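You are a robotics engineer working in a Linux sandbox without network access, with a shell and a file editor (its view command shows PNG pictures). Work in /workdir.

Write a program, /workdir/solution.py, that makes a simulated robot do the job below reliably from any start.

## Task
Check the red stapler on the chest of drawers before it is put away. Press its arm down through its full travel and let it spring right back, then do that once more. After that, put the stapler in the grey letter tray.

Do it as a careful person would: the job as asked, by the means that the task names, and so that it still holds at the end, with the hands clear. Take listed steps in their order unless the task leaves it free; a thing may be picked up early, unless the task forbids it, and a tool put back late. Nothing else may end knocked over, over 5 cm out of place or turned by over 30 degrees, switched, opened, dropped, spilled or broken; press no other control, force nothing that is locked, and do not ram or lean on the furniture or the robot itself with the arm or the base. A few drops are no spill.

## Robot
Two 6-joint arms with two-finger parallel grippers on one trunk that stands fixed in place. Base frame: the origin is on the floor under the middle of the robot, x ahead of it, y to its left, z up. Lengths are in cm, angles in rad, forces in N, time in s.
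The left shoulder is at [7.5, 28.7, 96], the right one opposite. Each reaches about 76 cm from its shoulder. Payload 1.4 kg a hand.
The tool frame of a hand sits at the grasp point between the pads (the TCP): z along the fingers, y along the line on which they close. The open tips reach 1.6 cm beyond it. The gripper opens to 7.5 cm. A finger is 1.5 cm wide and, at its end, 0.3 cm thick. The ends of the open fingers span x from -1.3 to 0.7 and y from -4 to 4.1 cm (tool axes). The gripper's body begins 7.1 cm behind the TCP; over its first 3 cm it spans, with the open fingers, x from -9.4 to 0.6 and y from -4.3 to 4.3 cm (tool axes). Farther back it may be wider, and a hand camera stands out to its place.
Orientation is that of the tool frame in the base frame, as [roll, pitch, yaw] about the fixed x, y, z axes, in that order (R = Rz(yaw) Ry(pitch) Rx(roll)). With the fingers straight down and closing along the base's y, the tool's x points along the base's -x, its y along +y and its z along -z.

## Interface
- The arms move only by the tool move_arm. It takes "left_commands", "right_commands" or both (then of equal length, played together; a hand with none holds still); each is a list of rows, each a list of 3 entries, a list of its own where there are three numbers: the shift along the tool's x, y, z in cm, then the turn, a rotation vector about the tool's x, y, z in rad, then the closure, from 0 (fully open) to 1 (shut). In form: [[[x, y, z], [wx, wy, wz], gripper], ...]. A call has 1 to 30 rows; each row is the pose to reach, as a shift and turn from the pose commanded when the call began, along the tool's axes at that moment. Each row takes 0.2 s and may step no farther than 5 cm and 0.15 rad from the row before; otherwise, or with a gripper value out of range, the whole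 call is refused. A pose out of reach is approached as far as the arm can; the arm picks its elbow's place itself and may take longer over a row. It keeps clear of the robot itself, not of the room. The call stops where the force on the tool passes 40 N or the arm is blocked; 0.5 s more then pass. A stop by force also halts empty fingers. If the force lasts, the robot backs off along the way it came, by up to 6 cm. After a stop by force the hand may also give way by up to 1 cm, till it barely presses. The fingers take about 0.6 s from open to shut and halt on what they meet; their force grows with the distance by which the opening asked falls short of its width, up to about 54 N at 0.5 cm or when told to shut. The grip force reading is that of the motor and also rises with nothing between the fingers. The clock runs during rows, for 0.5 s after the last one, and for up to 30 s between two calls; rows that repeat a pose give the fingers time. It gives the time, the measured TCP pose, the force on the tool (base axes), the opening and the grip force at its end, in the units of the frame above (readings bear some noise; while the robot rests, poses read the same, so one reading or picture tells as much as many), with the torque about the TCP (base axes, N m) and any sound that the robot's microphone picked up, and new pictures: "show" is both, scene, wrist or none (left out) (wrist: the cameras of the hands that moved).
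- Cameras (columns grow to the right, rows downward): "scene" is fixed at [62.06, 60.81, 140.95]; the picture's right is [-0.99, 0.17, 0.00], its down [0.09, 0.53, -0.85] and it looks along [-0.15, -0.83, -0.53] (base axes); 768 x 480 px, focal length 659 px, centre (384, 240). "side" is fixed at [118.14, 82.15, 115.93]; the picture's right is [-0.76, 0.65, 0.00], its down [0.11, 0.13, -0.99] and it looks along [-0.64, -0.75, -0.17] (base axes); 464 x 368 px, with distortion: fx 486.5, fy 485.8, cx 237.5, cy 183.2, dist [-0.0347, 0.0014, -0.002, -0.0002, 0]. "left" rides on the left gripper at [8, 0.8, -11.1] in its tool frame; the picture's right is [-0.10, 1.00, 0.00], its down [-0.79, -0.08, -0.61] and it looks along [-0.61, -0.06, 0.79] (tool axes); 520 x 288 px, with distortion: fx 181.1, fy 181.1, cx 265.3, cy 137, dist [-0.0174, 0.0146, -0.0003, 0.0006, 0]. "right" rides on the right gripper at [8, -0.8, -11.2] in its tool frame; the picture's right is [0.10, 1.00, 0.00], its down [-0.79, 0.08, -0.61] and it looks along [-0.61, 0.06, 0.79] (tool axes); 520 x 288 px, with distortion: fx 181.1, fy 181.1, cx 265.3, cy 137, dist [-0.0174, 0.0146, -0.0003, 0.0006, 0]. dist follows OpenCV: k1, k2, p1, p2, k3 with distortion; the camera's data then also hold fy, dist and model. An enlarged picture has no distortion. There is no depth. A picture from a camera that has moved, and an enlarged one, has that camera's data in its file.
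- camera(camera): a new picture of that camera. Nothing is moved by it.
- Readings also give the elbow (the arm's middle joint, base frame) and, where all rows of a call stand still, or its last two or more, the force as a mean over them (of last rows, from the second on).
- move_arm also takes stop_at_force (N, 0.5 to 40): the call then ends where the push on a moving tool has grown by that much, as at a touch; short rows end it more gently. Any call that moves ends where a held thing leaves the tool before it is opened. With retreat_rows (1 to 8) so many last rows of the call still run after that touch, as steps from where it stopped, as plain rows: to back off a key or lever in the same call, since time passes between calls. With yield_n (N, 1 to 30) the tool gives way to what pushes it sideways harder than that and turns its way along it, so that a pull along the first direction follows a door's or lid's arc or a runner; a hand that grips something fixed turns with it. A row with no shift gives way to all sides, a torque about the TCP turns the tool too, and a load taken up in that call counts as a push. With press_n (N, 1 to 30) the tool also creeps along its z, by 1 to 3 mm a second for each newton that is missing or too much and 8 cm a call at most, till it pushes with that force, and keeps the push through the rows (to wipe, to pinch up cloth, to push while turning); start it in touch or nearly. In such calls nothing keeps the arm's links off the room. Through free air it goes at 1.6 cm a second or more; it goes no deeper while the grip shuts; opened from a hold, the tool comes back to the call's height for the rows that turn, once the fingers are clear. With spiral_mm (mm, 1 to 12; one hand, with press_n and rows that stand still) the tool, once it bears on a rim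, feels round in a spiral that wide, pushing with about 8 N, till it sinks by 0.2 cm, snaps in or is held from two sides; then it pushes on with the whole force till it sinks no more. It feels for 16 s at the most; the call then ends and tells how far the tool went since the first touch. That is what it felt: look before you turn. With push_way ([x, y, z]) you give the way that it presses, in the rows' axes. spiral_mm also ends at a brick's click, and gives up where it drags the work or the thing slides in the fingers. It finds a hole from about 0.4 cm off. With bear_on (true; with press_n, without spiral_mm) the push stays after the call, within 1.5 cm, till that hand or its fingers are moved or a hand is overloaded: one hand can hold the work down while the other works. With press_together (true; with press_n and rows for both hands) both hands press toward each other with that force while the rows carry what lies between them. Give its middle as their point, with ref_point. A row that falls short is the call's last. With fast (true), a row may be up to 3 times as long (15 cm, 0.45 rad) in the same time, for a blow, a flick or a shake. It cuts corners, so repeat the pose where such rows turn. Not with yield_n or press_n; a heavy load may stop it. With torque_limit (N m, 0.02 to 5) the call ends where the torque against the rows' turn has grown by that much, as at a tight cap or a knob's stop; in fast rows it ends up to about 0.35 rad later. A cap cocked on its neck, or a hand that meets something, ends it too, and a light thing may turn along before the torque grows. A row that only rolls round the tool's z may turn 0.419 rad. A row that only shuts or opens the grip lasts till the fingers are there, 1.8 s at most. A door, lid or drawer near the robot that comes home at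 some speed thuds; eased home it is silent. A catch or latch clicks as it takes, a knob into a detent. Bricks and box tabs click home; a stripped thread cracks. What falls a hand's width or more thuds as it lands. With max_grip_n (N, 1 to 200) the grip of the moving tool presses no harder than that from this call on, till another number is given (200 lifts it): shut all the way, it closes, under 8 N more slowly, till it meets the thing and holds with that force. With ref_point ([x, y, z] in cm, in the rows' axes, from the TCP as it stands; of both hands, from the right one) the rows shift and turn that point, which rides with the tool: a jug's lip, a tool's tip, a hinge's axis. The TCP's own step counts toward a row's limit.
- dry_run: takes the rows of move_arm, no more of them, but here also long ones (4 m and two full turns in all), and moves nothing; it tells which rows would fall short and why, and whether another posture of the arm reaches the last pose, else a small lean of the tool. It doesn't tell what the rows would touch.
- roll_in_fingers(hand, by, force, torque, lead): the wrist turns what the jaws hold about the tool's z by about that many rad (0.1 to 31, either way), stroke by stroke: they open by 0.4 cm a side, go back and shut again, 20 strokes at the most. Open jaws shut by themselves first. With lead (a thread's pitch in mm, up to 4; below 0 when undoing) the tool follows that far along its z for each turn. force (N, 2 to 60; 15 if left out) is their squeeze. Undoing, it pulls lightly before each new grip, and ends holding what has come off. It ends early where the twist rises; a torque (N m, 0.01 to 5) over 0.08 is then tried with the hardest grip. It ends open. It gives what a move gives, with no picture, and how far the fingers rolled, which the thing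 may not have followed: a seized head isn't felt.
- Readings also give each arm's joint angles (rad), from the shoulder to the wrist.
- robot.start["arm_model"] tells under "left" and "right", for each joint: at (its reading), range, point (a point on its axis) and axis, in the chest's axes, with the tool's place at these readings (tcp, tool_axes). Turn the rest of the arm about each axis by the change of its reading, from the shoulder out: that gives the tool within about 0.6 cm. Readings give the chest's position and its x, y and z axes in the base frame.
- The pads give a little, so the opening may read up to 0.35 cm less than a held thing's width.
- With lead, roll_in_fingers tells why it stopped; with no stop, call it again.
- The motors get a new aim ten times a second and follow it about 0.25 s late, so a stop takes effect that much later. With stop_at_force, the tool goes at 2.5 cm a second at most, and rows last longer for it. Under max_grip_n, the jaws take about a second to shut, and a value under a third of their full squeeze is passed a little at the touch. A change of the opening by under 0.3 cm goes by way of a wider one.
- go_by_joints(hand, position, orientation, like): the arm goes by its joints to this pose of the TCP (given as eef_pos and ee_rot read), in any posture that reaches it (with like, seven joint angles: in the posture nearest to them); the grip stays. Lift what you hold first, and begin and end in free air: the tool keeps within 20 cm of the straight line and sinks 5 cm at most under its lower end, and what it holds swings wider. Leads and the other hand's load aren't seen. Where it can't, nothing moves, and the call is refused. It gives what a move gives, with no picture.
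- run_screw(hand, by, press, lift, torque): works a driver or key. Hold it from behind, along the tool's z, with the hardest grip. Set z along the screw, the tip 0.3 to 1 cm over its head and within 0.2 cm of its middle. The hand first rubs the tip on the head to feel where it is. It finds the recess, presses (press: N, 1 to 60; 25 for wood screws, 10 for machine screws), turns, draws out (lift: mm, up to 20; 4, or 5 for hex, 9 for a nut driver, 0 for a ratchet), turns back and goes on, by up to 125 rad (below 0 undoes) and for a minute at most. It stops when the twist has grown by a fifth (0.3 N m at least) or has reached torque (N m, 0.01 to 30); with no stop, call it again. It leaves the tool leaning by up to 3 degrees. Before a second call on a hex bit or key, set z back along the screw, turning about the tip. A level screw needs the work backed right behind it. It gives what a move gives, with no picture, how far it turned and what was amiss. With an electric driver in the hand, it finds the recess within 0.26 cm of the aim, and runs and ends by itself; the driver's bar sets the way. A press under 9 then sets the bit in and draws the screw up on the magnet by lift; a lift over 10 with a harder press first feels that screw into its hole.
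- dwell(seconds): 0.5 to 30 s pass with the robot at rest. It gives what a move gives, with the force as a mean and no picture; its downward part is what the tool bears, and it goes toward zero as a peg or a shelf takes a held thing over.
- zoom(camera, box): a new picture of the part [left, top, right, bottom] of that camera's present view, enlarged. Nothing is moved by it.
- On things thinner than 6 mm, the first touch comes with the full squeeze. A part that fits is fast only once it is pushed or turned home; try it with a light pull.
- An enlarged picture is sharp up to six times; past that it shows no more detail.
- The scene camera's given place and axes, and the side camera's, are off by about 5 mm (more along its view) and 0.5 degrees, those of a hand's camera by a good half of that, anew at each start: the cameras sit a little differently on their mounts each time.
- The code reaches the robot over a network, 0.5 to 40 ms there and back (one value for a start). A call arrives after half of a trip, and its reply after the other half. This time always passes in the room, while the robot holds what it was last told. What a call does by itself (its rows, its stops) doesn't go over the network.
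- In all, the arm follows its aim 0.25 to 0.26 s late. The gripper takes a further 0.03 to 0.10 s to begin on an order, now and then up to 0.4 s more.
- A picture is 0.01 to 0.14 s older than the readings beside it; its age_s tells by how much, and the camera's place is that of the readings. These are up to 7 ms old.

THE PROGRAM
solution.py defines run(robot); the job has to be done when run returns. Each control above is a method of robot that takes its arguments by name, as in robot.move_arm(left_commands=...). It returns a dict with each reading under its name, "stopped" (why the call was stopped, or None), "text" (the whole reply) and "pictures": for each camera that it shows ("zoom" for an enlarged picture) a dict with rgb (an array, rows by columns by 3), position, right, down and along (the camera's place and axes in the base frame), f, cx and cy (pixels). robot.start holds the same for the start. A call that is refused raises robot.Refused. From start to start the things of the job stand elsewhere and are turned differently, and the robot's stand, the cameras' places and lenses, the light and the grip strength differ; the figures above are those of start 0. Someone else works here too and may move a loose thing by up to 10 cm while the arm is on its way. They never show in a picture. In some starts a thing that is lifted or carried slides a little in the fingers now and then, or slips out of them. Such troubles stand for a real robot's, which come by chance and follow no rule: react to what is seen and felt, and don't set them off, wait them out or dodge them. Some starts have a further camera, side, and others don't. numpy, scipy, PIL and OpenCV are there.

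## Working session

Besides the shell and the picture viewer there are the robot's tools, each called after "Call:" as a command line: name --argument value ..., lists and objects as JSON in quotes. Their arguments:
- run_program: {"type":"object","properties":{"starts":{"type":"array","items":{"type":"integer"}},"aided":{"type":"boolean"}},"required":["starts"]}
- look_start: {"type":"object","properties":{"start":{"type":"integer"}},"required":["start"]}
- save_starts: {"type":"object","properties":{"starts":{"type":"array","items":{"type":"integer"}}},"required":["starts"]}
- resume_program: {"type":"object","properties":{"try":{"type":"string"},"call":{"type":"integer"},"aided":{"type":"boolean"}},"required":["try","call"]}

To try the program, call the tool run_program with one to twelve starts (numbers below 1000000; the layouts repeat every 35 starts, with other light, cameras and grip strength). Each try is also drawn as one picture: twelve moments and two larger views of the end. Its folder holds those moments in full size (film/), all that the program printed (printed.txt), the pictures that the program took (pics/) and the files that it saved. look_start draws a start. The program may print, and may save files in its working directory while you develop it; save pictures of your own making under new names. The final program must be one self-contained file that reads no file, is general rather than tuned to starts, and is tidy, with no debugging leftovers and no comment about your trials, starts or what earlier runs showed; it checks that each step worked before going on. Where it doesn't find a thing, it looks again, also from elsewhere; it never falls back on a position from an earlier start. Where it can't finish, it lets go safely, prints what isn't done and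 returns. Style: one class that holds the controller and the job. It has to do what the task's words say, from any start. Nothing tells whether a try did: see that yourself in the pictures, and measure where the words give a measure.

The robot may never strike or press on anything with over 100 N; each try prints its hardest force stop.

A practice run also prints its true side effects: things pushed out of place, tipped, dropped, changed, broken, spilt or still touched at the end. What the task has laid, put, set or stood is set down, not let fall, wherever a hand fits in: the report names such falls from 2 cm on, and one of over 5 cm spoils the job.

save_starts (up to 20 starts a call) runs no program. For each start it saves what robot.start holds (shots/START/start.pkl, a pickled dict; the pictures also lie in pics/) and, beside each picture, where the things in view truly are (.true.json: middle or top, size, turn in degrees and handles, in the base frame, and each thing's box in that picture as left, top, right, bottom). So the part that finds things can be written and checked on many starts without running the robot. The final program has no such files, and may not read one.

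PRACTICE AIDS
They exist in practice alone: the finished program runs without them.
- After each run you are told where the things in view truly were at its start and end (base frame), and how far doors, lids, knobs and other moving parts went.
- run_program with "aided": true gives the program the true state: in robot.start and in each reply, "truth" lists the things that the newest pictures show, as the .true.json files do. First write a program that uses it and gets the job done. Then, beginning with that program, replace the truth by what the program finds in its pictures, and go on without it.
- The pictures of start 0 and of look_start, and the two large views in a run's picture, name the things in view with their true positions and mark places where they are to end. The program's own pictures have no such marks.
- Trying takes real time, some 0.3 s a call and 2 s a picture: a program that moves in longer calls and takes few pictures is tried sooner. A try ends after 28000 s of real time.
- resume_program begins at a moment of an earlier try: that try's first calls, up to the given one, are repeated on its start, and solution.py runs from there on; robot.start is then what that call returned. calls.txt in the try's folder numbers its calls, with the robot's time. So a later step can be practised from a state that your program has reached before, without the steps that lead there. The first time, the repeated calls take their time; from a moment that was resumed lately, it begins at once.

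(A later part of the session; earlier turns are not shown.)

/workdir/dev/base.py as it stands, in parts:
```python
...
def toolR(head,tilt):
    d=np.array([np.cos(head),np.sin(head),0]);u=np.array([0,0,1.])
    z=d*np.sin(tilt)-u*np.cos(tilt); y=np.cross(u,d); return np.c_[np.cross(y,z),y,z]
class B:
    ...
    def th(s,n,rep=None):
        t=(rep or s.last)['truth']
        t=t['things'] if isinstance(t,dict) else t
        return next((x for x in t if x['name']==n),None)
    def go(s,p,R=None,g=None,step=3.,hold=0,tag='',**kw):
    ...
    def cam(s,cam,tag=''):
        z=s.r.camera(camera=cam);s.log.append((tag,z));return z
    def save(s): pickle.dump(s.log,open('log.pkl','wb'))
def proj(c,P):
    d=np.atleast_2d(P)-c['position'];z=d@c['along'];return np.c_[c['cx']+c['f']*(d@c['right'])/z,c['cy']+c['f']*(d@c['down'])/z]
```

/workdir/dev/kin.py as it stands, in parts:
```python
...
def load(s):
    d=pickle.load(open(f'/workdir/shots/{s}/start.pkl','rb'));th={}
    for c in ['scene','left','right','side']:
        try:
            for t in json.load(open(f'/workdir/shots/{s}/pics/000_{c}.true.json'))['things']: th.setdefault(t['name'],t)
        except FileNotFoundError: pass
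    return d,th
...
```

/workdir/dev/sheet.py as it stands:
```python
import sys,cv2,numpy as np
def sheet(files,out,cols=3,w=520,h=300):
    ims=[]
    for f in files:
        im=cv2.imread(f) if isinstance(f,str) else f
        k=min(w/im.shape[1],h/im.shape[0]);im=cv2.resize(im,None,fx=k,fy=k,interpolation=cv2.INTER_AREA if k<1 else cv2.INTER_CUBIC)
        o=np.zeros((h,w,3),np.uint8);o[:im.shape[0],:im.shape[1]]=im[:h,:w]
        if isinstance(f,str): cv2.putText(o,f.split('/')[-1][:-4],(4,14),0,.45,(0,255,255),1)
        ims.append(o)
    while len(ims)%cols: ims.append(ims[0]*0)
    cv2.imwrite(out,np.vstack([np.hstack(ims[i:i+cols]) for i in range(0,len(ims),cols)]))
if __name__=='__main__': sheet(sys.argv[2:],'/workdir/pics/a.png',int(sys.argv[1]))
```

View /workdir/pics/a.png

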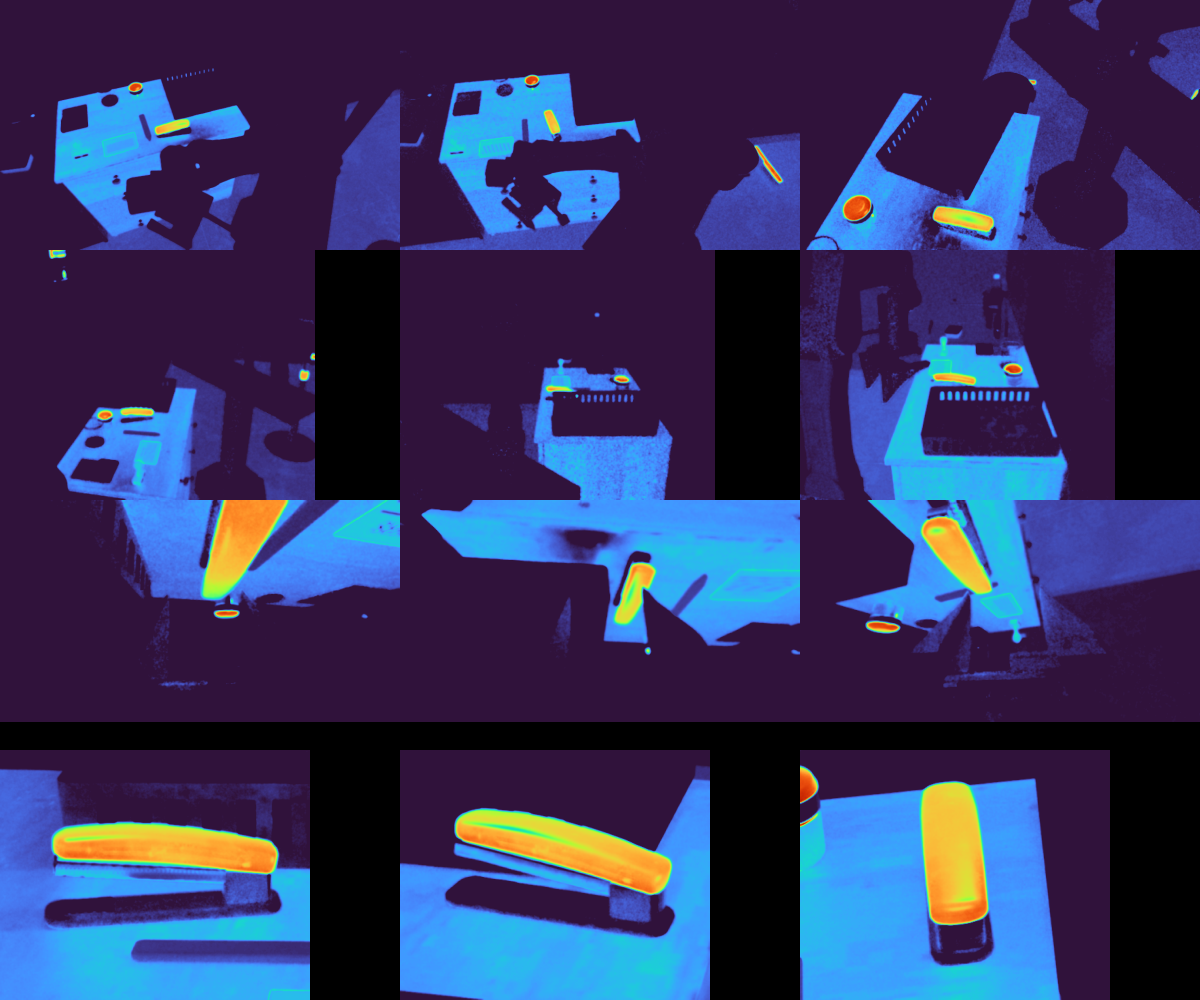

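```bash
cd /workdir/dev; cat > fitshape.py <<'E'
from kin import *
from base import proj
from sheet import sheet
import cv2,glob
from scipy.optimize import least_squares
np.set_printoptions(precision=2,suppress=True,linewidth=200)
def red(rgb):
    f=cv2.GaussianBlur(rgb.astype(np.float32),(0,0),.8)
    return (f[...,0]-np.maximum(f[...,1],f[...,2]))/(f[...,0]+12)
ang=np.linspace(0,2*np.pi,120,endpoint=False);D=np.c_[np.cos(ang),np.sin(ang)]
obs=[]
def add(c,st,w):
    m=(red(c['rgb'])>.35).astype(np.uint8);n,lab,stt,cen=cv2.connectedComponentsWithStats(m)
    uv=proj(c,np.array(st['centre'])+[0,0,3])[0];k=1+np.argmin(np.linalg.norm(cen[1:]-uv,axis=1)+1e3*(stt[1:,4]<100))
    P=np.argwhere(lab==k)[:,::-1];obs.append((c,st,(P@D.T).max(0)+.4,w))
for f in sorted(glob.glob('../runs/00[34]_*/log.pkl')):
    L=dict(pickle.load(open(f,'rb')));s=int(f.split('start')[1].split('/')[0]);st=load(s)[1]['stapler']
    for t in('zscene','zside'): add(L[t]['pictures']['zoom'],st,1.)
for s in range(35):
    if s not in(16,30): d,th=load(s);add(d['pictures']['scene'],th['stapler'],.4)
T=np.array([0,.025,.08,.3,.55,.75,.9,.97,1])
def shape(p):
    x=p[0]+(p[1]-p[0])*T;w,zb,zt=p[5:].reshape(3,-1)
    a=np.linspace(0,2*np.pi,20,endpoint=False);e=np.where(np.sin(a)>0,p[2],p[3])
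    cy=np.sign(np.cos(a))*np.abs(np.cos(a))**e;cz=np.sign(np.sin(a))*np.abs(np.sin(a))**e
    return np.stack([x[:,None]+p[4]*cz,w[:,None]*cy,((zt+zb)/2)[:,None]+((zt-zb)/2)[:,None]*cz],-1).reshape(-1,3)
def world(M,st,dy=0): return M@Rot.from_euler('z',st['yaw']+180+dy,degrees=True).as_matrix().T+[*st['centre'][:2],80]
p0=np.r_[-7.3,7,.7,.4,0,[1.2,1.45,1.55,1.6,1.65,1.65,1.55,1.3,1.],[3,2.8,2.85,3.1,3.5,3.8,4,4.1,4.3],[3.9,4.3,4.6,5.2,5.6,5.7,5.6,5.4,5]]
def res(p,full=False):
    M=shape(p[:len(p0)]);r=[];offs=[]
    for i,(c,st,h,w) in enumerate(obs):
        W=world(M,st,p[len(p0)+i]);k=np.linalg.norm(W.mean(0)-c['position'])/c['f']
        e=(h-(proj(c,W)@D.T).max(0));o=np.linalg.lstsq(D,e,rcond=None)[0];offs.append(o)
        r+=[(e-D@o)*k/.1*w,o*k/.9]
    if full: return offs,[np.std(x)*.1 for x in r[::2]],np.array(r[1::2])*.9
    return np.concatenate(r+[(p[:len(p0)]-p0)/.3,p[len(p0):]/.7])
p=least_squares(res,np.r_[p0,np.zeros(len(obs))],max_nfev=25).x
print(p[:5],p[0]+(p[1]-p[0])*T);print(p[5:len(p0)].reshape(3,-1));offs,sd,o=res(p,True);print(np.array(sd[:12]));print(o.std(0),o.mean(0),np.abs(o).max(0))
ims=[]
box=lambda x0,x1,w,z0,z1:np.array([(x,y,z) for x in(x0,x1) for y in(-w,w) for z in(z0,z1)])
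for i in (0,1,3,5,7,11):
    c,st,h,w=obs[i];im=(255*(c['rgb'][...,::-1]/255.)**.6).astype(np.uint8).copy()
    for M,col in((shape(p[:len(p0)]),(0,255,0)),(box(-7.5,7.5,1.9,0,.9),(255,255,0)),(box(-7.1,-4.2,1.35,.9,3.2),(0,255,255))):
        uv=proj(c,world(M,st,p[len(p0)+i]))+offs[i];cv2.polylines(im,[cv2.convexHull(np.round(uv).astype(np.int32))],True,col,1)
    ims.append(im)
sheet(ims,'../pics/a.png',3,464,320)
E
python3 fitshape.py
```

```text
[-6.85  7.21  0.46  0.75 -0.01] [-6.85 -6.5  -5.72 -2.63  0.89  3.7   5.81  6.79  7.21]
[[0.96 1.61 1.81 1.8  1.9  1.86 1.75 1.47 0.74]
 [3.31 2.83 2.76 3.11 3.52 3.98 4.31 4.55 4.84]
 [4.19 4.34 4.44 5.32 5.83 6.01 5.93 5.84 5.73]]
[0.03 0.04 0.03 0.04 0.03 0.03 0.03 0.04 0.04 0.03 0.03 0.04]
[0.74 0.68] [-0.19  0.19] [2.06 1.61]
```

View /workdir/pics/a.png

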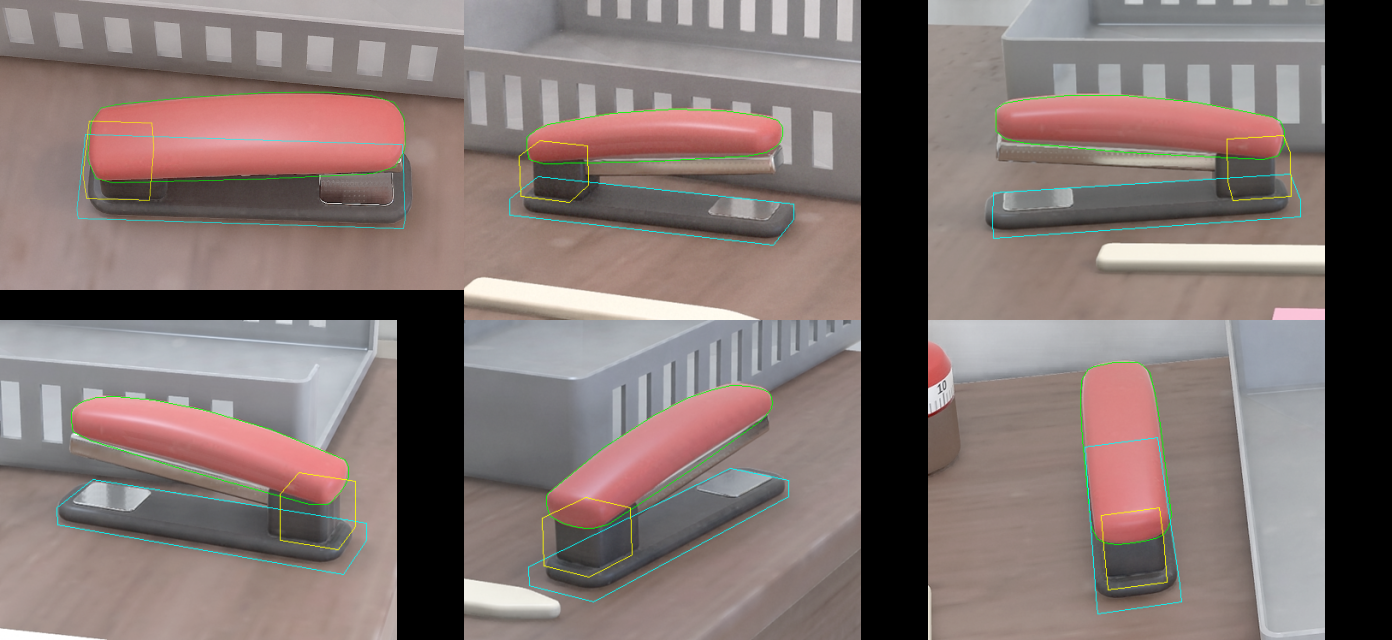

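```bash
cd /workdir/dev; cat > per.py <<'E'
import cv2
import numpy as np
from scipy.optimize import least_squares
from scipy.spatial.transform import Rotation

TOP = 80.0
UP = np.array([0.0, 0.0, 1.0])

def turn(vector):
    return Rotation.from_rotvec(vector).as_matrix()

def project(view, points):
    rel = points - view["position"]
    depth = np.maximum(rel @ view["along"], 0.5)
    return np.stack([view["cx"] + view["f"] * (rel @ view["right"]) / depth,
                     view["cy"] + view["f"] * (rel @ view["down"]) / depth], -1)

def on_level(view, pixel, height):
    ray = (view["along"] + view["right"] * (pixel[0] - view["cx"]) / view["f"]
           + view["down"] * (pixel[1] - view["cy"]) / view["f"])
    return view["position"] + ray * (height - view["position"][2]) / min(ray[2], -1e-3)

def make_view(picture):
    view = {k: np.asarray(picture[k], float) for k in ("position", "right", "down", "along")}
    f, cx, cy = (float(picture[k]) for k in ("f", "cx", "cy"))
    rgb = np.ascontiguousarray(picture["rgb"], np.uint8)
    if picture.get("dist") is not None:
        lens = np.array([[f, 0, cx], [0, picture.get("fy", f), cy], [0, 0, 1]])
        ideal = np.array([[f, 0, cx], [0, f, cy], [0, 0, 1]])
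        maps = cv2.initUndistortRectifyMap(lens, np.asarray(picture["dist"], float), None, ideal, rgb.shape[1::-1], cv2.CV_32FC1)
        rgb = cv2.remap(rgb, *maps, cv2.INTER_LINEAR, borderMode=cv2.BORDER_REPLICATE)
    smooth = cv2.GaussianBlur(rgb.astype(np.float32), (0, 0), 0.8)
    redness = (smooth[..., 0] - smooth[..., 1:].max(-1)) / (smooth[..., 0] + 12)
    view.update(f=f, cx=cx, cy=cy, rgb=smooth, redness=redness, grey=smooth.mean(-1))
    return view

def sample(image, pixels, outside):
    col, row = np.moveaxis(np.rint(pixels).astype(int), -1, 0)
    rows, cols = image.shape[:2]
    inside = (col >= 0) & (col < cols) & (row >= 0) & (row < rows)
    return np.where(inside, image[row.clip(0, rows - 1), col.clip(0, cols - 1)], outside)
E
python3 - <<'E'
from kin import *
from per import *
from sheet import sheet
ims=[]
for s in (3,12,25,20):
    d,th=load(s);v=make_view(d['pictures']['scene']);t=th['letter tray'];R=turn(UP*np.radians(t['yaw']));c=np.r_[t['centre'][:2],80]
    B=np.array([(x,y,z) for z in(0,6.5) for x,y in((-12.75,-17.25),(12.75,-17.25),(12.75,17.25),(-12.75,17.25))])
    uv=project(v,B@R.T+c);lo=(uv.min(0)-15).astype(int);hi=(uv.max(0)+15).astype(int)
    im=d['pictures']['scene']['rgb'][lo[1]:hi[1],lo[0]:hi[0],::-1];k=3
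    im=cv2.resize((255*(im/255.)**.7).astype(np.uint8),None,fx=k,fy=k,interpolation=cv2.INTER_CUBIC);q=((uv-lo+.5)*k).astype(np.int32)
    cv2.polylines(im,[q[:4],q[4:]],True,(0,255,0),1);cv2.line(im,tuple(q[0].tolist()),tuple(q[1].tolist()),(0,0,255),1);ims.append(im)
sheet(ims,'../pics/a.png',2,600,450)
E
```

```text
(no output)
```

View /workdir/pics/a.png

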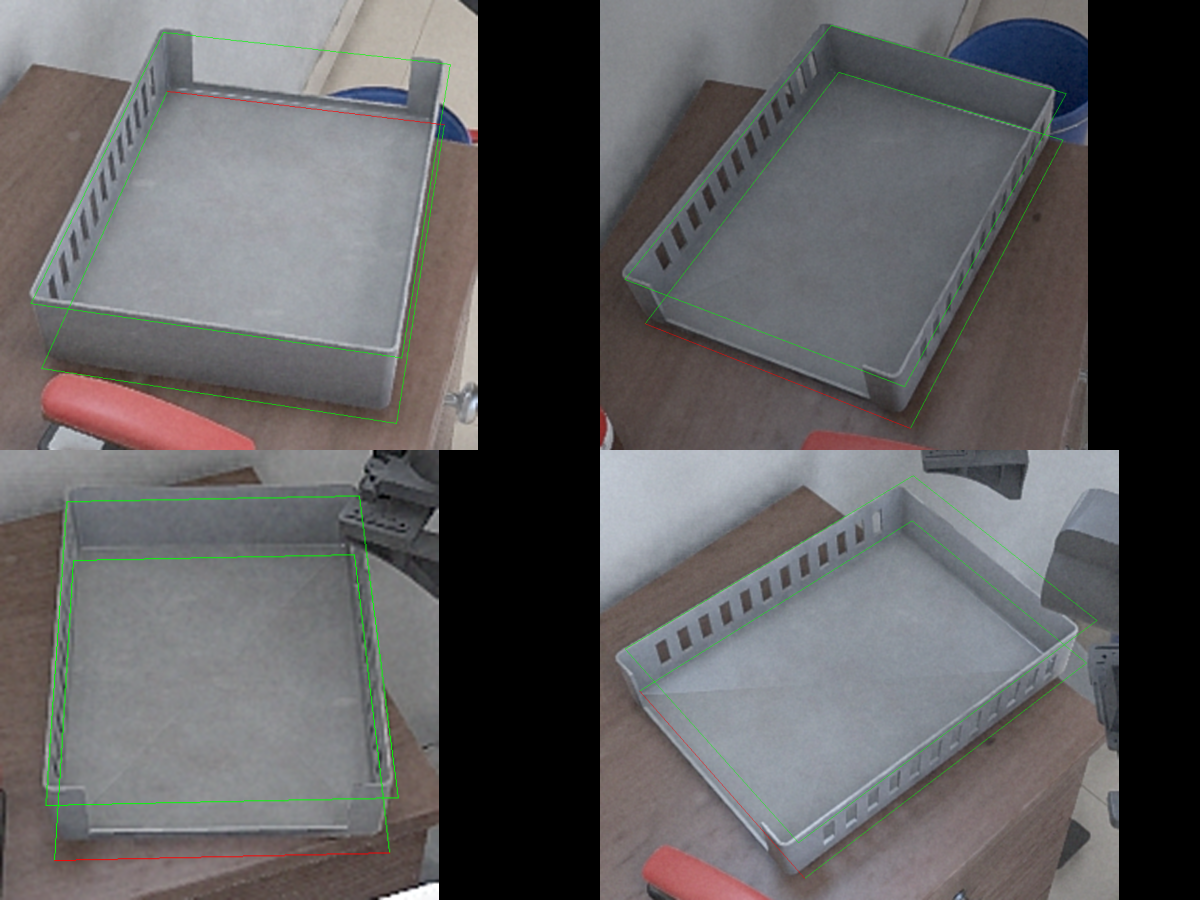

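```bash
cd /workdir/dev; cat >> per.py <<'E'

TRAY_HALF = np.array([12.6, 17.1])
TRAY_WALL, TRAY_LIP, TRAY_FLOOR, TRAY_MOUTH = 6.5, 1.2, 0.4, 9.7

def tray_edges():
    w, l = TRAY_HALF
    lines = [((-TRAY_MOUTH, -l, TRAY_LIP), (TRAY_MOUTH, -l, TRAY_LIP), 8)]
    for z in (0.2, TRAY_WALL):
        lines += [((-w, l, z), (w, l, z), 10), ((-w, -l, z), (-w, l, z), 14), ((w, -l, z), (w, l, z), 14)]
    for s in (-1, 1):
        lines += [((s * TRAY_MOUTH, -l, TRAY_WALL), (s * w, -l, TRAY_WALL), 1),
                  ((s * TRAY_MOUTH, -l, TRAY_LIP), (s * TRAY_MOUTH, -l, TRAY_WALL), 2)]
        lines += [((s * w, y, 2), (s * w, y, 5), 1) for y in np.linspace(-13, 13, 8)]
    points, ways = [], []
    for a, b, n in lines:
        a, b = np.array(a, float), np.array(b, float)
        points += [a + (b - a) * (i + 0.5) / n for i in range(n)]
        ways += [(b - a) / np.linalg.norm(b - a)] * n
    return np.array(points), np.array(ways)

TRAY_POINTS, TRAY_WAYS = tray_edges()
TRAY_INSIDE = np.array([(x, y, TRAY_FLOOR) for x in (-6, 0, 6) for y in (-10, -3, 3, 10)], float)

def placed(points, poses):
    """Points of a thing that stands on the chest at each of the poses (x, y, yaw)."""
    c, s = np.cos(poses[:, 2:3]), np.sin(poses[:, 2:3])
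    x, y, z = points.T
    return np.stack([poses[:, :1] + c * x - s * y, poses[:, 1:2] + s * x + c * y, TOP + z + 0 * c], -1)

def grid(*axes):
    return np.stack(np.meshgrid(*axes, indexing="ij"), -1).reshape(-1, len(axes))

def edge_distances(view):
    if "edges" not in view:
        level = cv2.GaussianBlur(np.log(view["rgb"] + 20), (0, 0), 0.6)
        gx, gy = (cv2.Sobel(level, cv2.CV_32F, *d) for d in ((1, 0), (0, 1)))
        best = np.hypot(gx, gy).argmax(-1)[..., None]
        gx, gy = (np.take_along_axis(g, best, -1)[..., 0] * 1000 for g in (gx, gy))
        noise = np.median(np.hypot(gx, gy))
        edges = cv2.Canny(gx.astype(np.int16), gy.astype(np.int16), 2.2 * noise, 4 * noise, L2gradient=True) > 0
        way = np.arctan2(gx, -gy)
        view["edges"] = np.stack([
            cv2.distanceTransform((~(edges & (np.abs(np.sin(way - k * np.pi / 12)) < 0.3))).astype(np.uint8), cv2.DIST_L2, 3)
            for k in range(12)])
    return view["edges"]

def tray_match(view, poses, slack):
    distances = edge_distances(view)
    at = project(view, placed(TRAY_POINTS, poses))
    way = project(view, placed(TRAY_POINTS + TRAY_WAYS, poses)) - at
    bins = np.rint(np.arctan2(way[..., 1], way[..., 0]) * 12 / np.pi).astype(int) % 12
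    col, row = np.moveaxis(np.rint(at).astype(int), -1, 0)
    rows, cols = distances.shape[1:]
    inside = (col >= 0) & (col < cols) & (row >= 0) & (row < rows)
    gap = np.where(inside, distances[bins, row.clip(0, rows - 1), col.clip(0, cols - 1)], 99)
    per_cm = view["f"] / np.linalg.norm(placed(np.zeros((1, 3)), poses) - view["position"], axis=-1)
    hits = np.exp(-0.5 * (gap / (slack * per_cm + 0.5)) ** 2).mean(1)
    floor = project(view, placed(TRAY_INSIDE, poses))
    plain = (sample(view["redness"], floor, 1) < 0.1).mean(1)
    return hits * (0.5 + 0.5 * plain)

def refine_tray(view, pose, steps=(1.0, 0.5, 0.25)):
    around = grid(*[np.arange(-2, 3)] * 3) * [1, 1, 0.04]
    for step in steps:
        poses = pose + step * around
        match = tray_match(view, poses, max(0.7 * step, 0.25))
        pose = poses[match.argmax()]
    return match.max(), pose

def find_tray(view, full=False):
    spots = grid(np.arange(26, 86, 2.0), np.arange(-44, 45, 2.0), [0.0])
    middle = project(view, placed(TRAY_INSIDE * [0.5, 0.3, 1], spots))
    spots = spots[(sample(view["redness"], middle, 1) < 0.1).mean(1) > 0.3]
    best = []
    for yaw in np.arange(0, 2 * np.pi, np.pi / 24):
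        poses = spots + [0, 0, yaw]
        match = tray_match(view, poses, 1.0)
        best += [(match[i], poses[i]) for i in np.argsort(-match)[:2]]
    best.sort(key=lambda b: -b[0])
    found = [refine_tray(view, pose + [0, 0, flip]) for _, pose in best[:12] for flip in (0, np.pi)]
    if full: return sorted(found,key=lambda b:-b[0])
    return max(found, key=lambda b: b[0])
E
cat > ttray.py <<'E'
from kin import *
from per import *
import time
np.set_printoptions(precision=1,suppress=True)
for s in range(35):
    d,th=load(s);t=th['letter tray'];o=[]
    for cam in('scene','side'):
        t0=time.time();v=make_view(d['pictures'][cam]);F=find_tray(v,True);m,p=F[0]
        fl=max([a for a,q in F if np.cos(q[2]-p[2])<-.9]+[0]);ot=max([a for a,q in F if np.linalg.norm(q[:2]-p[:2])>4]+[0])
        o.append(f"{m:.2f} fl{fl:.2f} ot{ot:.2f} {p[:2]-t['centre'][:2]} {(np.degrees(p[2])-t['yaw']+180)%360-180:.0f}")
    print(s,' | '.join(o),f'{time.time()-t0:.1f}s')
E
python3 ttray.py
```

```text
0 0.74 fl0.67 ot0.00 [0.8 2.2] 1 | 0.70 fl0.62 ot0.53 [-0.2  0.5] 2 0.5s
1 0.87 fl0.86 ot0.00 [-1.1 -0.4] 180 | 0.68 fl0.62 ot0.56 [1.1 2.6] -1 0.5s
2 0.83 fl0.77 ot0.00 [-0.2  0.9] 1 | 0.66 fl0.58 ot0.00 [1.  0.9] 1 0.4s
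3 0.85 fl0.76 ot0.00 [-0.  -0.8] 0 | 0.77 fl0.71 ot0.00 [1.  0.7] 0 0.4s
4 0.80 fl0.77 ot0.00 [1.8 0.8] -0 | 0.72 fl0.64 ot0.58 [1.  0.1] 1 0.4s
5 0.79 fl0.75 ot0.00 [ 0.5 -0.2] 1 | 0.81 fl0.69 ot0.00 [ 0.5 -0.4] 0 0.4s
6 0.80 fl0.80 ot0.00 [-0.9  0.2] 0 | 0.70 fl0.64 ot0.00 [-0.9 -1.6] 1 0.5s
7 0.86 fl0.79 ot0.00 [-1.4 -0.2] -1 | 0.67 fl0.59 ot0.00 [ 0.1 -1.4] -1 0.4s
8 0.80 fl0.79 ot0.00 [ 1.9 -1. ] -0 | 0.71 fl0.68 ot0.00 [-0.9 -0.5] 3 0.5s
9 0.82 fl0.78 ot0.00 [ 0.4 -1.4] 1 | 0.68 fl0.56 ot0.00 [-0.1  1.3] 0 0.5s
10 0.84 fl0.81 ot0.00 [-0.  0.] -0 | 0.78 fl0.75 ot0.00 [-0.5 -1.7] 2 0.5s
11 0.72 fl0.65 ot0.00 [1.2 0.8] -1 | 0.68 fl0.64 ot0.60 [-2.3 -1.4] 2 0.5s
12 0.82 fl0.68 ot0.00 [ 0.5 -1.1] 1 | 0.78 fl0.69 ot0.00 [0.2 0.2] 1 0.5s
13 0.84 fl0.80 ot0.00 [-0.5 -0.2] 0 | 0.76 fl0.66 ot0.60 [ 0.  -0.2] 1 0.4s
14 0.78 fl0.77 ot0.00 [0.5 0.7] 2 | 0.81 fl0.69 ot0.00 [ 0.5 -0.3] 0 0.4s
15 0.82 fl0.77 ot0.00 [ 1.2 -0.6] 0 | 0.76 fl0.74 ot0.00 [-0.  -0.3] 1 0.5s
16 0.80 fl0.77 ot0.55 [0.4 1.2] 0 | 0.70 fl0.62 ot0.00 [-0.1 -0.1] -2 0.4s
17 0.81 fl0.79 ot0.00 [ 0.5 -0.2] 0 | 0.67 fl0.60 ot0.00 [ 0.  -0.9] 2 0.5s
18 0.82 fl0.72 ot0.00 [0.4 1. ] 1 | 0.79 fl0.77 ot0.00 [-0.1  1.2] -1 0.4s
19 0.81 fl0.76 ot0.00 [0.  0.6] 1 | 0.76 fl0.69 ot0.00 [1.  0.1] 0 0.4s
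20 0.75 fl0.65 ot0.00 [1.8 1. ] 0 | 0.82 fl0.71 ot0.00 [ 0.3 -1. ] -0 0.5s
21 0.83 fl0.81 ot0.00 [-0.5 -1.6] 180 | 0.71 fl0.63 ot0.00 [0.5 0.9] 0 0.5s
22 0.86 fl0.83 ot0.00 [-0.   0.4] -179 | 0.70 fl0.65 ot0.00 [-0.  -0.3] 1 0.5s
23 0.84 fl0.81 ot0.00 [0.7 0.7] -1 | 0.79 fl0.74 ot0.00 [0.5 0.2] -2 0.5s
24 0.82 fl0.77 ot0.00 [0.1 0.8] 0 | 0.70 fl0.68 ot0.00 [ 0.9 -0.2] -1 0.4s
25 0.73 fl0.61 ot0.59 [ 1.1 -1.2] -0 | 0.81 fl0.69 ot0.00 [-0.1 -1.4] 1 0.4s
26 0.86 fl0.75 ot0.00 [ 1.2 -1.6] -0 | 0.59 fl0.55 ot0.54 [0.2 0.7] -1 0.5s
27 0.81 fl0.72 ot0.00 [0.4 0.2] 0 | 0.76 fl0.70 ot0.00 [0.1 0.5] 0 0.4s
28 0.73 fl0.66 ot0.00 [-1.4  1.4] 0 | 0.71 fl0.60 ot0.00 [-0.1  0.9] 0 0.4s
29 0.74 fl0.65 ot0.61 [-0.3  1.1] -0 | 0.78 fl0.74 ot0.00 [1.  0.4] -1 0.5s
30 0.84 fl0.70 ot0.00 [0.2 0. ] 0 | 0.72 fl0.65 ot0.00 [ 0.  -1.2] 2 0.4s
31 0.76 fl0.71 ot0.00 [0.  0.5] 1 | 0.78 fl0.74 ot0.67 [-1.2 -0.2] 0 0.4s
32 0.83 fl0.81 ot0.00 [ 0.3 -0.1] -179 | 0.77 fl0.71 ot0.00 [-0.5  0.2] 0 0.4s
33 0.80 fl0.77 ot0.00 [ 1.8 -1.4] 1 | 0.65 fl0.61 ot0.53 [ 0.8 -0.4] -0 0.5s
34 0.83 fl0.79 ot0.00 [-1.2 -0.7] -1 | 0.71 fl0.69 ot0.00 [-1.   0.1] 1 0.4s
```

```bash
cd /workdir/dev; cat > fitshape2.py <<'E'
from kin import *
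from per import *
import glob
np.set_printoptions(precision=2,suppress=True,linewidth=200)
obs=[]
def add(c,st,w):
    v=make_view(c);cs=[k[:,0] for k in cv2.findContours((v['redness']>.35).astype(np.uint8),cv2.RETR_EXTERNAL,cv2.CHAIN_APPROX_NONE)[0] if len(k)>50]
    uv=project(v,np.array(st['centre'])+[0,0,3]);k=min(cs,key=lambda k:np.linalg.norm(k.mean(0)-uv))
    obs.append((v,st,k[np.linspace(0,len(k)-1,120).astype(int)].astype(float),w))
for f in sorted(glob.glob('../runs/00[34]_*/log.pkl')):
    L=dict(pickle.load(open(f,'rb')));s=int(f.split('start')[1].split('/')[0]);st=load(s)[1]['stapler']
    for t in('zscene','zside'): add(L[t]['pictures']['zoom'],st,1.)
for s in (1,3,6,8,9,10,13,15,20,21,22,24,27,31): d,th=load(s);add(d['pictures']['scene'],th['stapler'],.5)
S0=np.array([(-7.15,0.96,2.96,3.84),(-6.8,1.61,2.48,4.0),(-6.0,1.8,2.41,4.15),(-2.9,1.82,3,4.97),(0.6,1.9,3.5,5.48),(3.4,1.86,3.8,5.66),(5.5,1.75,4,5.58),(6.5,1.47,4.2,5.49),(6.9,0.74,4.49,5.38)])
def shape(p):
    x,w,zb,zt=p[2:38].reshape(-1,4).T
    a=np.linspace(0,2*np.pi,20,endpoint=False);e=np.where(np.sin(a)>0,p[0],p[1])
    cy=np.sign(np.cos(a))*np.abs(np.cos(a))**e;cz=np.sign(np.sin(a))*np.abs(np.sin(a))**e
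    return np.stack([x[:,None]+0*cz,w[:,None]*cy,((zt+zb)/2)[:,None]+((zt-zb)/2)[:,None]*cz],-1)
def sd(uv,P):
    h=cv2.convexHull(uv.reshape(-1,2).astype(np.float32),returnPoints=False)[:,0];h=uv.reshape(-1,2)[h];e=np.roll(h,-1,0)-h
    n=np.c_[e[:,1],-e[:,0]]/(np.linalg.norm(e,axis=1)[:,None]+1e-9)
    return (P@n.T-(h*n).sum(1)).max(1)
p0=np.r_[.5,.6,S0.ravel()]
def res(p):
    M=shape(p);r=[]
    for i,(v,st,P,w) in enumerate(obs):
        q=p[38+3*i:41+3*i];W=M@turn(UP*np.radians(st['yaw']+180+q[2])).T+[*st['centre'][:2],80]+v['right']*q[0]+v['down']*q[1]
        uv=project(v,W);k=np.linalg.norm(W.mean((0,1))-v['position'])/v['f']
        r.append((np.min([sd(uv[a:b],P) for a,b in((0,4),(3,6),(5,9))],0)+.5)*k/.1*w)
    return np.concatenate(r+[(p[:38]-p0)/.15,p[38:]/1.])
from scipy.sparse import lil_matrix
x0=np.r_[p0,np.zeros(3*len(obs))]
for i,(v,st,P,w) in enumerate(obs):
    c=np.r_[st['centre'][:2],84.3];x0[38+3*i:40+3*i]=(P.mean(0)-project(v,c))*np.linalg.norm(c-v['position'])/v['f']
p=least_squares(res,x0,max_nfev=15).x
print(p[:2]);print(p[2:38].reshape(-1,4));print(res(p)[:120*len(obs)].reshape(-1,120).std(1)*.1)
E
python3 fitshape2.py
```

```text
[0.4  0.81]
[[-7.02  0.87  3.22  3.84]
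 [-6.65  1.59  2.55  4.01]
 [-6.06  1.73  2.39  4.14]
 [-2.84  1.82  3.06  4.88]
 [ 0.63  1.82  3.56  5.47]
 [ 3.33  1.83  3.9   5.64]
 [ 5.54  1.74  4.04  5.58]
 [ 6.56  1.55  4.16  5.52]
 [ 7.09  0.75  4.57  5.44]]
[0.02 0.04 0.02 0.03 0.03 0.03 0.02 0.04 0.03 0.03 0.02 0.03 0.03 0.03 0.03 0.03 0.03 0.04 0.04 0.04 0.03 0.03 0.03 0.03 0.03 0.03]
```

```bash
cd /workdir/dev; cat >> per.py <<'E'

ARM_SECTIONS = np.array([
    (-7.02, 0.87, 3.22, 3.84), (-6.65, 1.59, 2.55, 4.01), (-6.06, 1.73, 2.39, 4.14),
    (-2.84, 1.82, 3.06, 4.88), (0.63, 1.82, 3.56, 5.47), (3.33, 1.83, 3.90, 5.64),
    (5.54, 1.74, 4.04, 5.58), (6.56, 1.55, 4.16, 5.52), (7.09, 0.75, 4.57, 5.44)])
ARM_MIDDLE = np.array([0.0, 0.0, 4.2])
HINGE = np.array([-5.9, 0.0, 2.4])
RED = 0.35

def arm_surface():
    x, half, low, high = ARM_SECTIONS.T[..., None]
    angle = np.linspace(0, 2 * np.pi, 20, endpoint=False)
    power = np.where(np.sin(angle) > 0, 0.4, 0.81)
    y, z = (np.sign(v) * np.abs(v) ** power for v in (np.cos(angle), np.sin(angle)))
    return np.stack([x + 0 * y, half * y, (high + low) / 2 + (high - low) / 2 * z], -1)

ARM_SURFACE = arm_surface()
BASE_POINTS = np.vstack([grid(np.linspace(-6.5, 6.5, 14), [-1.6, 0, 1.6], [0.6]), grid([-6, -5], [-1, 1], [1.3, 2])])

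def red_outlines(view):
    contours = cv2.findContours((view["redness"] > RED).astype(np.uint8), cv2.RETR_EXTERNAL, cv2.CHAIN_APPROX_NONE)[0]
    return [c[:, 0] for c in contours if cv2.contourArea(c) > 60]

def arm_pieces(view, place, axes, travel=0.0):
    surface = (ARM_SURFACE - HINGE) @ turn([0, travel, 0]).T + HINGE
    pixels = project(view, surface @ axes.T + place)
    pieces = [pixels[a:b].reshape(-1, 2) for a, b in ((0, 4), (3, 6), (5, 9))]
    return [p[cv2.convexHull(p.astype(np.float32), returnPoints=False)[:, 0]] for p in pieces]

def outside_by(pieces, pixels):
    gaps = []
    for corners in pieces:
        side = np.roll(corners, -1, 0) - corners
        normal = side[:, ::-1] * [1, -1] / (np.linalg.norm(side, axis=1, keepdims=True) + 1e-9)
        gaps.append((pixels @ normal.T - (corners * normal).sum(1)).max(1))
    return np.min(gaps, 0)

def fit_stapler(view, outline, place, axes, doubt):
    rows, cols = view["grey"].shape
    free = outline[(outline > 1).all(1) & (outline < [cols - 2, rows - 2]).all(1)]
    pixels = free[np.linspace(0, len(free) - 1, 100).astype(int)].astype(float)
    middle = place + axes @ ARM_MIDDLE
    noise = 0.4 + 0.04 * view["f"] / np.linalg.norm(middle - view["position"])
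    doubt = np.asarray(doubt, float)

    def pose(change):
        change = change * doubt
        turned = turn(change[3:6]) @ axes
        return middle + change[:3] - turned @ ARM_MIDDLE, turned, change[6]

    def misfit(change, width):
        gap = (outside_by(arm_pieces(view, *pose(change)), pixels) + 0.5) / (noise * width)
        return np.r_[0.5 * np.sign(gap) * np.sqrt(np.log1p(gap ** 2)), change]

    change = np.zeros(7)
    for width in (12, 3, 1):
        solved = least_squares(misfit, change, args=(width,), max_nfev=12, ftol=1e-3)
        change = solved.x
    place, axes, travel = pose(change)
    pieces = arm_pieces(view, place, axes, travel)
    model = np.zeros((rows, cols), np.uint8)
    for piece in pieces:
        cv2.fillConvexPoly(model, np.rint(piece.clip(-9999, 9999)).astype(np.int32), 1)
    red = (view["redness"] > RED) & (model > 0)
    base = project(view, BASE_POINTS @ axes.T + place)
    base = base[sample(model, base, 1) == 0]
    dark = (sample(view["rgb"][..., 0], base, 255) < 0.3 * np.median(view["rgb"][..., 0][red])) if red.any() and len(base) else [0]
    return dict(place=place, axes=axes, travel=travel, cost=solved.cost, dark=np.mean(dark), nb=len(base),
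                on_edge=np.mean(np.abs(outside_by(pieces, pixels) + 0.5) < 2 * noise),
                filled=red.sum() / max(model.sum(), 1))

def guesses(view, outline):
    flat = np.array([on_level(view, p, TOP + ARM_MIDDLE[2]) for p in outline[::3]])
    middle = flat.mean(0)
    along = np.linalg.svd(flat - middle, full_matrices=False)[2][0]
    out = []
    for flip in (0, np.pi):
        axes = turn(UP * (np.arctan2(along[1], along[0]) + flip))
        out.append((middle - axes @ ARM_MIDDLE, axes))
    return out
E
cat > tst.py <<'E'
from kin import *
from per import *
import time,glob
np.set_printoptions(precision=1,suppress=True)
def test(pic,st):
    v=make_view(pic);F=[]
    for k,o in enumerate(red_outlines(v)):
        for p,R in guesses(v,o):
            if 30<p[0]<95 and -45<p[1]<45: F.append(dict(fit_stapler(v,o,p,R,[4,4,.05,.01,.01,.5,0]),k=k))
    if not F: return 'none'
    F.sort(key=lambda f:f['cost']);f=F[0];g=[x for x in F[1:] if x['k']==f['k']][0];ot=[x for x in F if x['k']!=f['k']]
    dy=(np.degrees(np.arctan2(f['axes'][1,0],f['axes'][0,0]))-st['yaw'])%360-180
    return f"c{f['cost']:.1f}/{g['cost']:.1f} d{f['dark']:.2f}/{g['dark']:.2f} e{f['on_edge']:.2f} f{f['filled']:.2f} {f['place'][:2]-st['centre'][:2]} {dy:.0f}"+(f" ot c{ot[0]['cost']:.0f} f{ot[0]['filled']:.2f}" if ot else '')
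for s in range(35):
    d,th=load(s);print(s,' | '.join(test(d['pictures'][c],th['stapler']) for c in('scene','side')))
for f in sorted(glob.glob('../runs/00[34]_*/log.pkl')):
    L=dict(pickle.load(open(f,'rb')));s=int(f.split('start')[1].split('/')[0]);st=load(s)[1]['stapler'];t0=time.time()
    print(s,' | '.join(test(L[t]['pictures']['zoom'],st) for t in('zscene','zside')),round(time.time()-t0,1))
E
python3 tst.py
```

```text
0 c4.3/15.5 d0.88/0.62 e0.99 f0.95 [-0.   1.8] -0 ot c49 f0.38 | c4.4/15.9 d0.65/0.31 e1.00 f0.92 [-0.7 -0. ] -0 ot c19 f0.46
1 c9.8/10.3 d0.86/0.68 e0.92 f0.99 [-1.2 -0.3] 1 ot c51 f0.46 | c4.7/10.4 d0.62/0.22 e1.00 f0.93 [0.9 1.5] 1 ot c16 f0.45
2 c10.4/11.9 d0.76/0.77 e0.92 f0.99 [-0.2  0.5] 1 | c6.0/8.9 d0.63/0.45 e0.97 f0.95 [0.9 0.3] 3 ot c18 f0.37
3 c10.8/20.1 d0.80/0.70 e0.96 f0.99 [-0.3 -0.4] -1 ot c47 f0.41 | c5.9/28.9 d0.79/0.65 e1.00 f0.91 [0.2 0.3] 0 ot c14 f0.38
4 c6.5/13.0 d0.79/0.68 e0.98 f0.98 [1.  0.9] 0 ot c47 f0.40 | c2.3/24.4 d1.00/0.70 e1.00 f0.92 [ 0.5 -0.2] 1 ot c23 f0.42
5 c8.9/15.0 d0.73/0.69 e0.96 f0.99 [-0.1 -0.1] -1 ot c46 f0.64 | c5.3/31.6 d0.74/0.64 e0.98 f0.90 [ 0.2 -0.2] 1 ot c16 f0.38
6 c9.2/9.3 d0.77/0.71 e0.96 f1.00 [-0.4  0.1] 1 ot c49 f0.41 | c5.1/13.4 d0.72/0.50 e0.99 f0.87 [ 0.1 -1.6] 1 ot c25 f0.45
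7 c5.0/5.2 d0.94/0.82 e1.00 f0.97 [-1.5  0.4] -0 ot c40 f0.46 | c6.6/25.2 d1.00/0.62 e0.92 f0.96 [ 0.3 -1. ] -0 ot c25 f0.45
8 c4.9/10.7 d0.89/0.72 e1.00 f0.98 [ 1.3 -1.2] 1 ot c50 f0.47 | c3.8/6.0 d0.65/0.43 e1.00 f0.92 [-0.9 -0.8] 2 ot c17 f0.46
9 c8.5/11.2 d0.88/0.56 e0.93 f0.99 [-0.5 -0.8] 0 ot c46 f0.47 | c4.7/30.2 d0.58/0.27 e1.00 f0.89 [-0.1  0.2] -1 ot c13 f0.35
10 c4.5/12.5 d0.80/0.50 e0.98 f0.93 [ 0.1 -0.1] 1 ot c36 f0.46 | c6.8/10.9 d0.66/0.44 e0.94 f0.92 [-0.3 -1.9] 0 ot c23 f0.43
11 c8.7/20.0 d0.79/0.60 e0.97 f0.97 [0.9 0.7] -1 ot c31 f0.46 | c5.1/10.4 d0.79/0.46 e0.98 f0.87 [-2.1 -1.2] -0 ot c19 f0.46
12 c3.9/9.1 d0.94/0.76 e1.00 f0.95 [ 0.4 -0.9] 0 ot c42 f0.45 | c6.1/8.1 d0.75/0.40 e1.00 f0.87 [ 0.1 -0. ] 3 ot c18 f0.44
13 c7.0/15.7 d0.89/0.76 e0.93 f0.95 [-0.7  0.2] 1 ot c23 f0.40 | c6.3/8.8 d0.68/0.47 e0.94 f0.91 [-0.  -0.8] 3 ot c17 f0.39
14 c10.8/11.2 d0.74/0.73 e0.77 f0.97 [-0.1  0.2] 172 ot c41 f0.45 | c3.6/24.7 d0.89/0.68 e1.00 f0.90 [0.  0.1] 0 ot c26 f0.57
15 c4.6/10.7 d1.00/0.60 e0.94 f0.95 [ 1.  -0.9] 1 ot c29 f0.41 | c7.5/18.8 d0.87/0.59 e0.90 f0.91 [-0.  -0.7] 2 ot c38 f0.40
16 c5.5/8.0 d0.36/0.21 e0.98 f0.98 [0.1 2.1] 0 ot c45 f0.41 | c5.1/25.7 d0.77/0.62 e0.99 f0.92 [-0.5 -0.2] -2 ot c30 f0.42
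17 c6.5/10.8 d0.94/0.64 e0.98 f0.99 [ 0.3 -0.2] 1 ot c32 f0.47 | c11.3/15.7 d0.65/0.40 e0.89 f0.79 [-0.1 -1.2] 3 ot c24 f0.37
18 c8.9/11.5 d0.82/0.55 e0.94 f0.97 [0.3 0.7] 1 ot c35 f0.45 | c9.5/15.5 d0.17/0.00 e0.90 f0.97 [0.4 1.6] -0 ot c23 f0.50
19 c3.5/4.8 d0.84/0.64 e1.00 f0.88 [-0.   0.2] 1 ot c42 f0.45 | c6.9/17.1 d0.74/0.62 e0.90 f0.95 [ 0.5 -0.4] 1 ot c19 f0.46
20 c4.4/11.0 d0.88/0.62 e0.99 f0.87 [1.2 0.5] -0 ot c41 f0.45 | c7.3/10.6 d0.68/0.47 e0.97 f0.90 [ 0.4 -1.2] 1 ot c17 f0.39
21 c7.2/19.3 d0.90/0.62 e0.97 f0.99 [-0.1 -1.4] -1 ot c51 f0.47 | c5.7/22.2 d0.65/0.48 e1.00 f0.88 [-0.2  0.4] -1 ot c27 f0.32
22 c11.4/14.6 d0.84/0.56 e0.73 f0.99 [0.2 0.3] -1 ot c50 f0.41 | c4.8/7.6 d0.77/0.47 e1.00 f0.92 [-0.4 -0.3] -3 ot c27 f0.53
23 c4.6/15.4 d0.85/0.65 e1.00 f0.97 [0.7 0.6] -1 ot c48 f0.41 | c6.8/18.4 d0.70/0.51 e0.94 f0.86 [-0.3  0.4] 2 ot c21 f0.48
24 c3.6/14.8 d0.86/0.62 e1.00 f0.97 [-0.1  0.7] -1 ot c49 f0.40 | c6.0/15.3 d0.00/0.04 e0.99 f0.95 [0.9 0.8] 2 ot c22 f0.51
25 c5.2/9.6 d0.85/0.55 e1.00 f0.95 [ 1.  -1.5] -1 ot c23 f0.44 | c5.0/10.7 d0.71/0.38 e0.99 f0.90 [-0.2 -1.5] 1 ot c16 f0.40
26 c12.7/15.1 d0.77/0.58 e0.81 f0.99 [ 1.4 -1.5] 1 ot c45 f0.50 | c9.2/9.5 d0.00/0.10 e0.91 f0.87 [0.5 3.8] 142 ot c17 f0.71
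27 c5.1/10.0 d0.80/0.67 e1.00 f0.97 [ 0.2 -0.1] 1 ot c50 f0.41 | c10.4/14.5 d0.17/0.15 e0.81 f0.84 [0.6 1.6] 3 ot c18 f0.50
28 c9.6/12.6 d0.77/0.55 e0.91 f0.98 [-1.1  0.8] 2 ot c22 f0.42 | c7.2/35.8 d0.82/0.55 e0.95 f0.84 [-0.   0.3] 0 ot c14 f0.40
29 c9.0/13.5 d0.55/0.55 e0.92 f0.97 [-0.   0.7] 0 ot c30 f0.45 | c9.1/18.6 d0.70/0.58 e0.85 f0.96 [0.7 0. ] 3 ot c36 f0.50
30 c5.4/9.5 d0.61/0.41 e0.97 f0.95 [0.4 0.2] -1 ot c30 f0.46 | c4.6/7.9 d0.73/0.42 e1.00 f0.94 [ 0.5 -1.1] 0 ot c22 f0.47
31 c4.0/9.7 d0.82/0.62 e0.98 f0.94 [0. 0.] 1 ot c51 f0.39 | c14.7/22.6 d0.14/0.02 e0.68 f0.53 [27.5 -5.7] 131 ot c16 f0.46
32 c16.6/18.0 d0.93/0.79 e0.61 f1.00 [ 0.5 -0.2] 1 ot c21 f0.44 | c6.5/11.7 d0.67/0.49 e0.98 f0.97 [-0.5 -0.2] 1 ot c29 f0.51
33 c12.6/13.8 d0.79/0.57 e0.75 f0.99 [ 1.5 -1.2] 2 ot c42 f0.40 | c9.9/13.0 d0.67/0.33 e0.88 f0.81 [ 0.4 -0.7] -1 ot c19 f0.48
34 c7.8/10.5 d0.80/0.76 e0.96 f0.99 [-1.3 -0.9] -2 ot c46 f0.58 | c6.4/25.0 d0.85/0.70 e0.94 f0.94 [-0.8 -0. ] -1 ot c25 f0.48
2 c1.8/6.2 d0.83/0.70 e1.00 f0.98 [-0.1  0.6] 0 | c5.9/12.0 d0.55/0.45 e0.98 f0.97 [0.8 0.5] 1 0.1
0 c14.3/21.4 d0.88/0.60 e0.86 f0.92 [0.1 1.8] 0 | c3.5/22.6 d0.57/0.22 e1.00 f0.98 [-0.7  0. ] -0 0.2
16 c3.8/8.6 d0.31/0.22 e1.00 f0.97 [0.  1.8] -0 | c2.7/33.8 d0.75/0.65 e1.00 f0.96 [-0.5 -0.2] -1 0.1
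28 c5.2/8.1 d0.82/0.52 e0.98 f0.93 [-1.3  1. ] 0 | c7.6/48.8 d0.67/0.43 e0.99 f0.91 [-0.1  0.2] 1 0.1
32 c4.7/8.8 d1.00/0.79 e0.93 f1.00 [ 0.5 -0.2] 0 | c2.5/18.0 d0.66/0.48 e0.99 f0.96 [-0.6 -0.1] -0 0.1
4 c4.0/12.4 d0.75/0.57 e0.99 f0.97 [1.1 1. ] 0 ot c18 f0.94 | c4.3/32.5 d0.00/0.00 e1.00 f0.94 [20.2 -2.1] -155 ot c5 f0.96 0.3
```

```bash
cd /workdir; cat dev/base.py > solution.py; cat >> solution.py <<'E'
def run(robot):
    b=B(robot)
    def sm(p,n,tag,w=3):
        d=b.R.T@(p-b.p);t=np.arange(1,n+1)/n;k=t*t*(3-2*t)
        b.last=robot.move_arm(left_commands=[[(d*x).tolist(),[0,0,0],b.g] for x in k]);b.p=p
        o=[b.pose()[0]-p];f=[b.last['left_wrist_force'][2]]
        for i in range(w):
            b.last=robot.dwell(seconds=.5);o.append(b.pose()[0]-p);f.append(b.last['left_wrist_force'][2])
        print(tag,n,o[0],np.array(o)[1:,2],o[-1][:2],f)
    try:
        st=b.th('stapler');c=np.array(st['centre'])
        yaw=np.radians(st['yaw']);h=yaw if np.cos(yaw)>0 else yaw+np.pi
        R=toolR(h,np.radians(48))
        b.go(c+[-3,1,14],R,tag='high')
        P=b.p
        for n in(3,6,12):
            sm(P-[0,0,5],n,'dn');sm(P,n,'up')
        sm(P-[0,0,5],8,'dn')
        for dy in(.3,.6,.9,.6,.3,0): sm(P+[0,dy,-5],3,'y',1)
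        sm(c+[0,0,8],6,'over',0);b.cam('left','over')
        sm(c+[0,0,2],8,'down',1)
        b.go(b.p,g=1.,tag='shut',show='both',max_grip_n=200)
        print(b.last['left_gripper_force'])
        sm(c+[-2,1,10],8,'lift',2)
        b.go(b.p,tag='held',show='both');b.cam('side');print(b.th('stapler'))
        for i in range(12): b.go(b.p-[0,0,1],tag='dn',show='wrist')
        b.go(b.p,g=0.,tag='open',show='both');print(b.th('stapler'))
        sm(c+[-2,1,10],8,'lift',0)
    finally: b.save()
E
```

```text
(no output)
```

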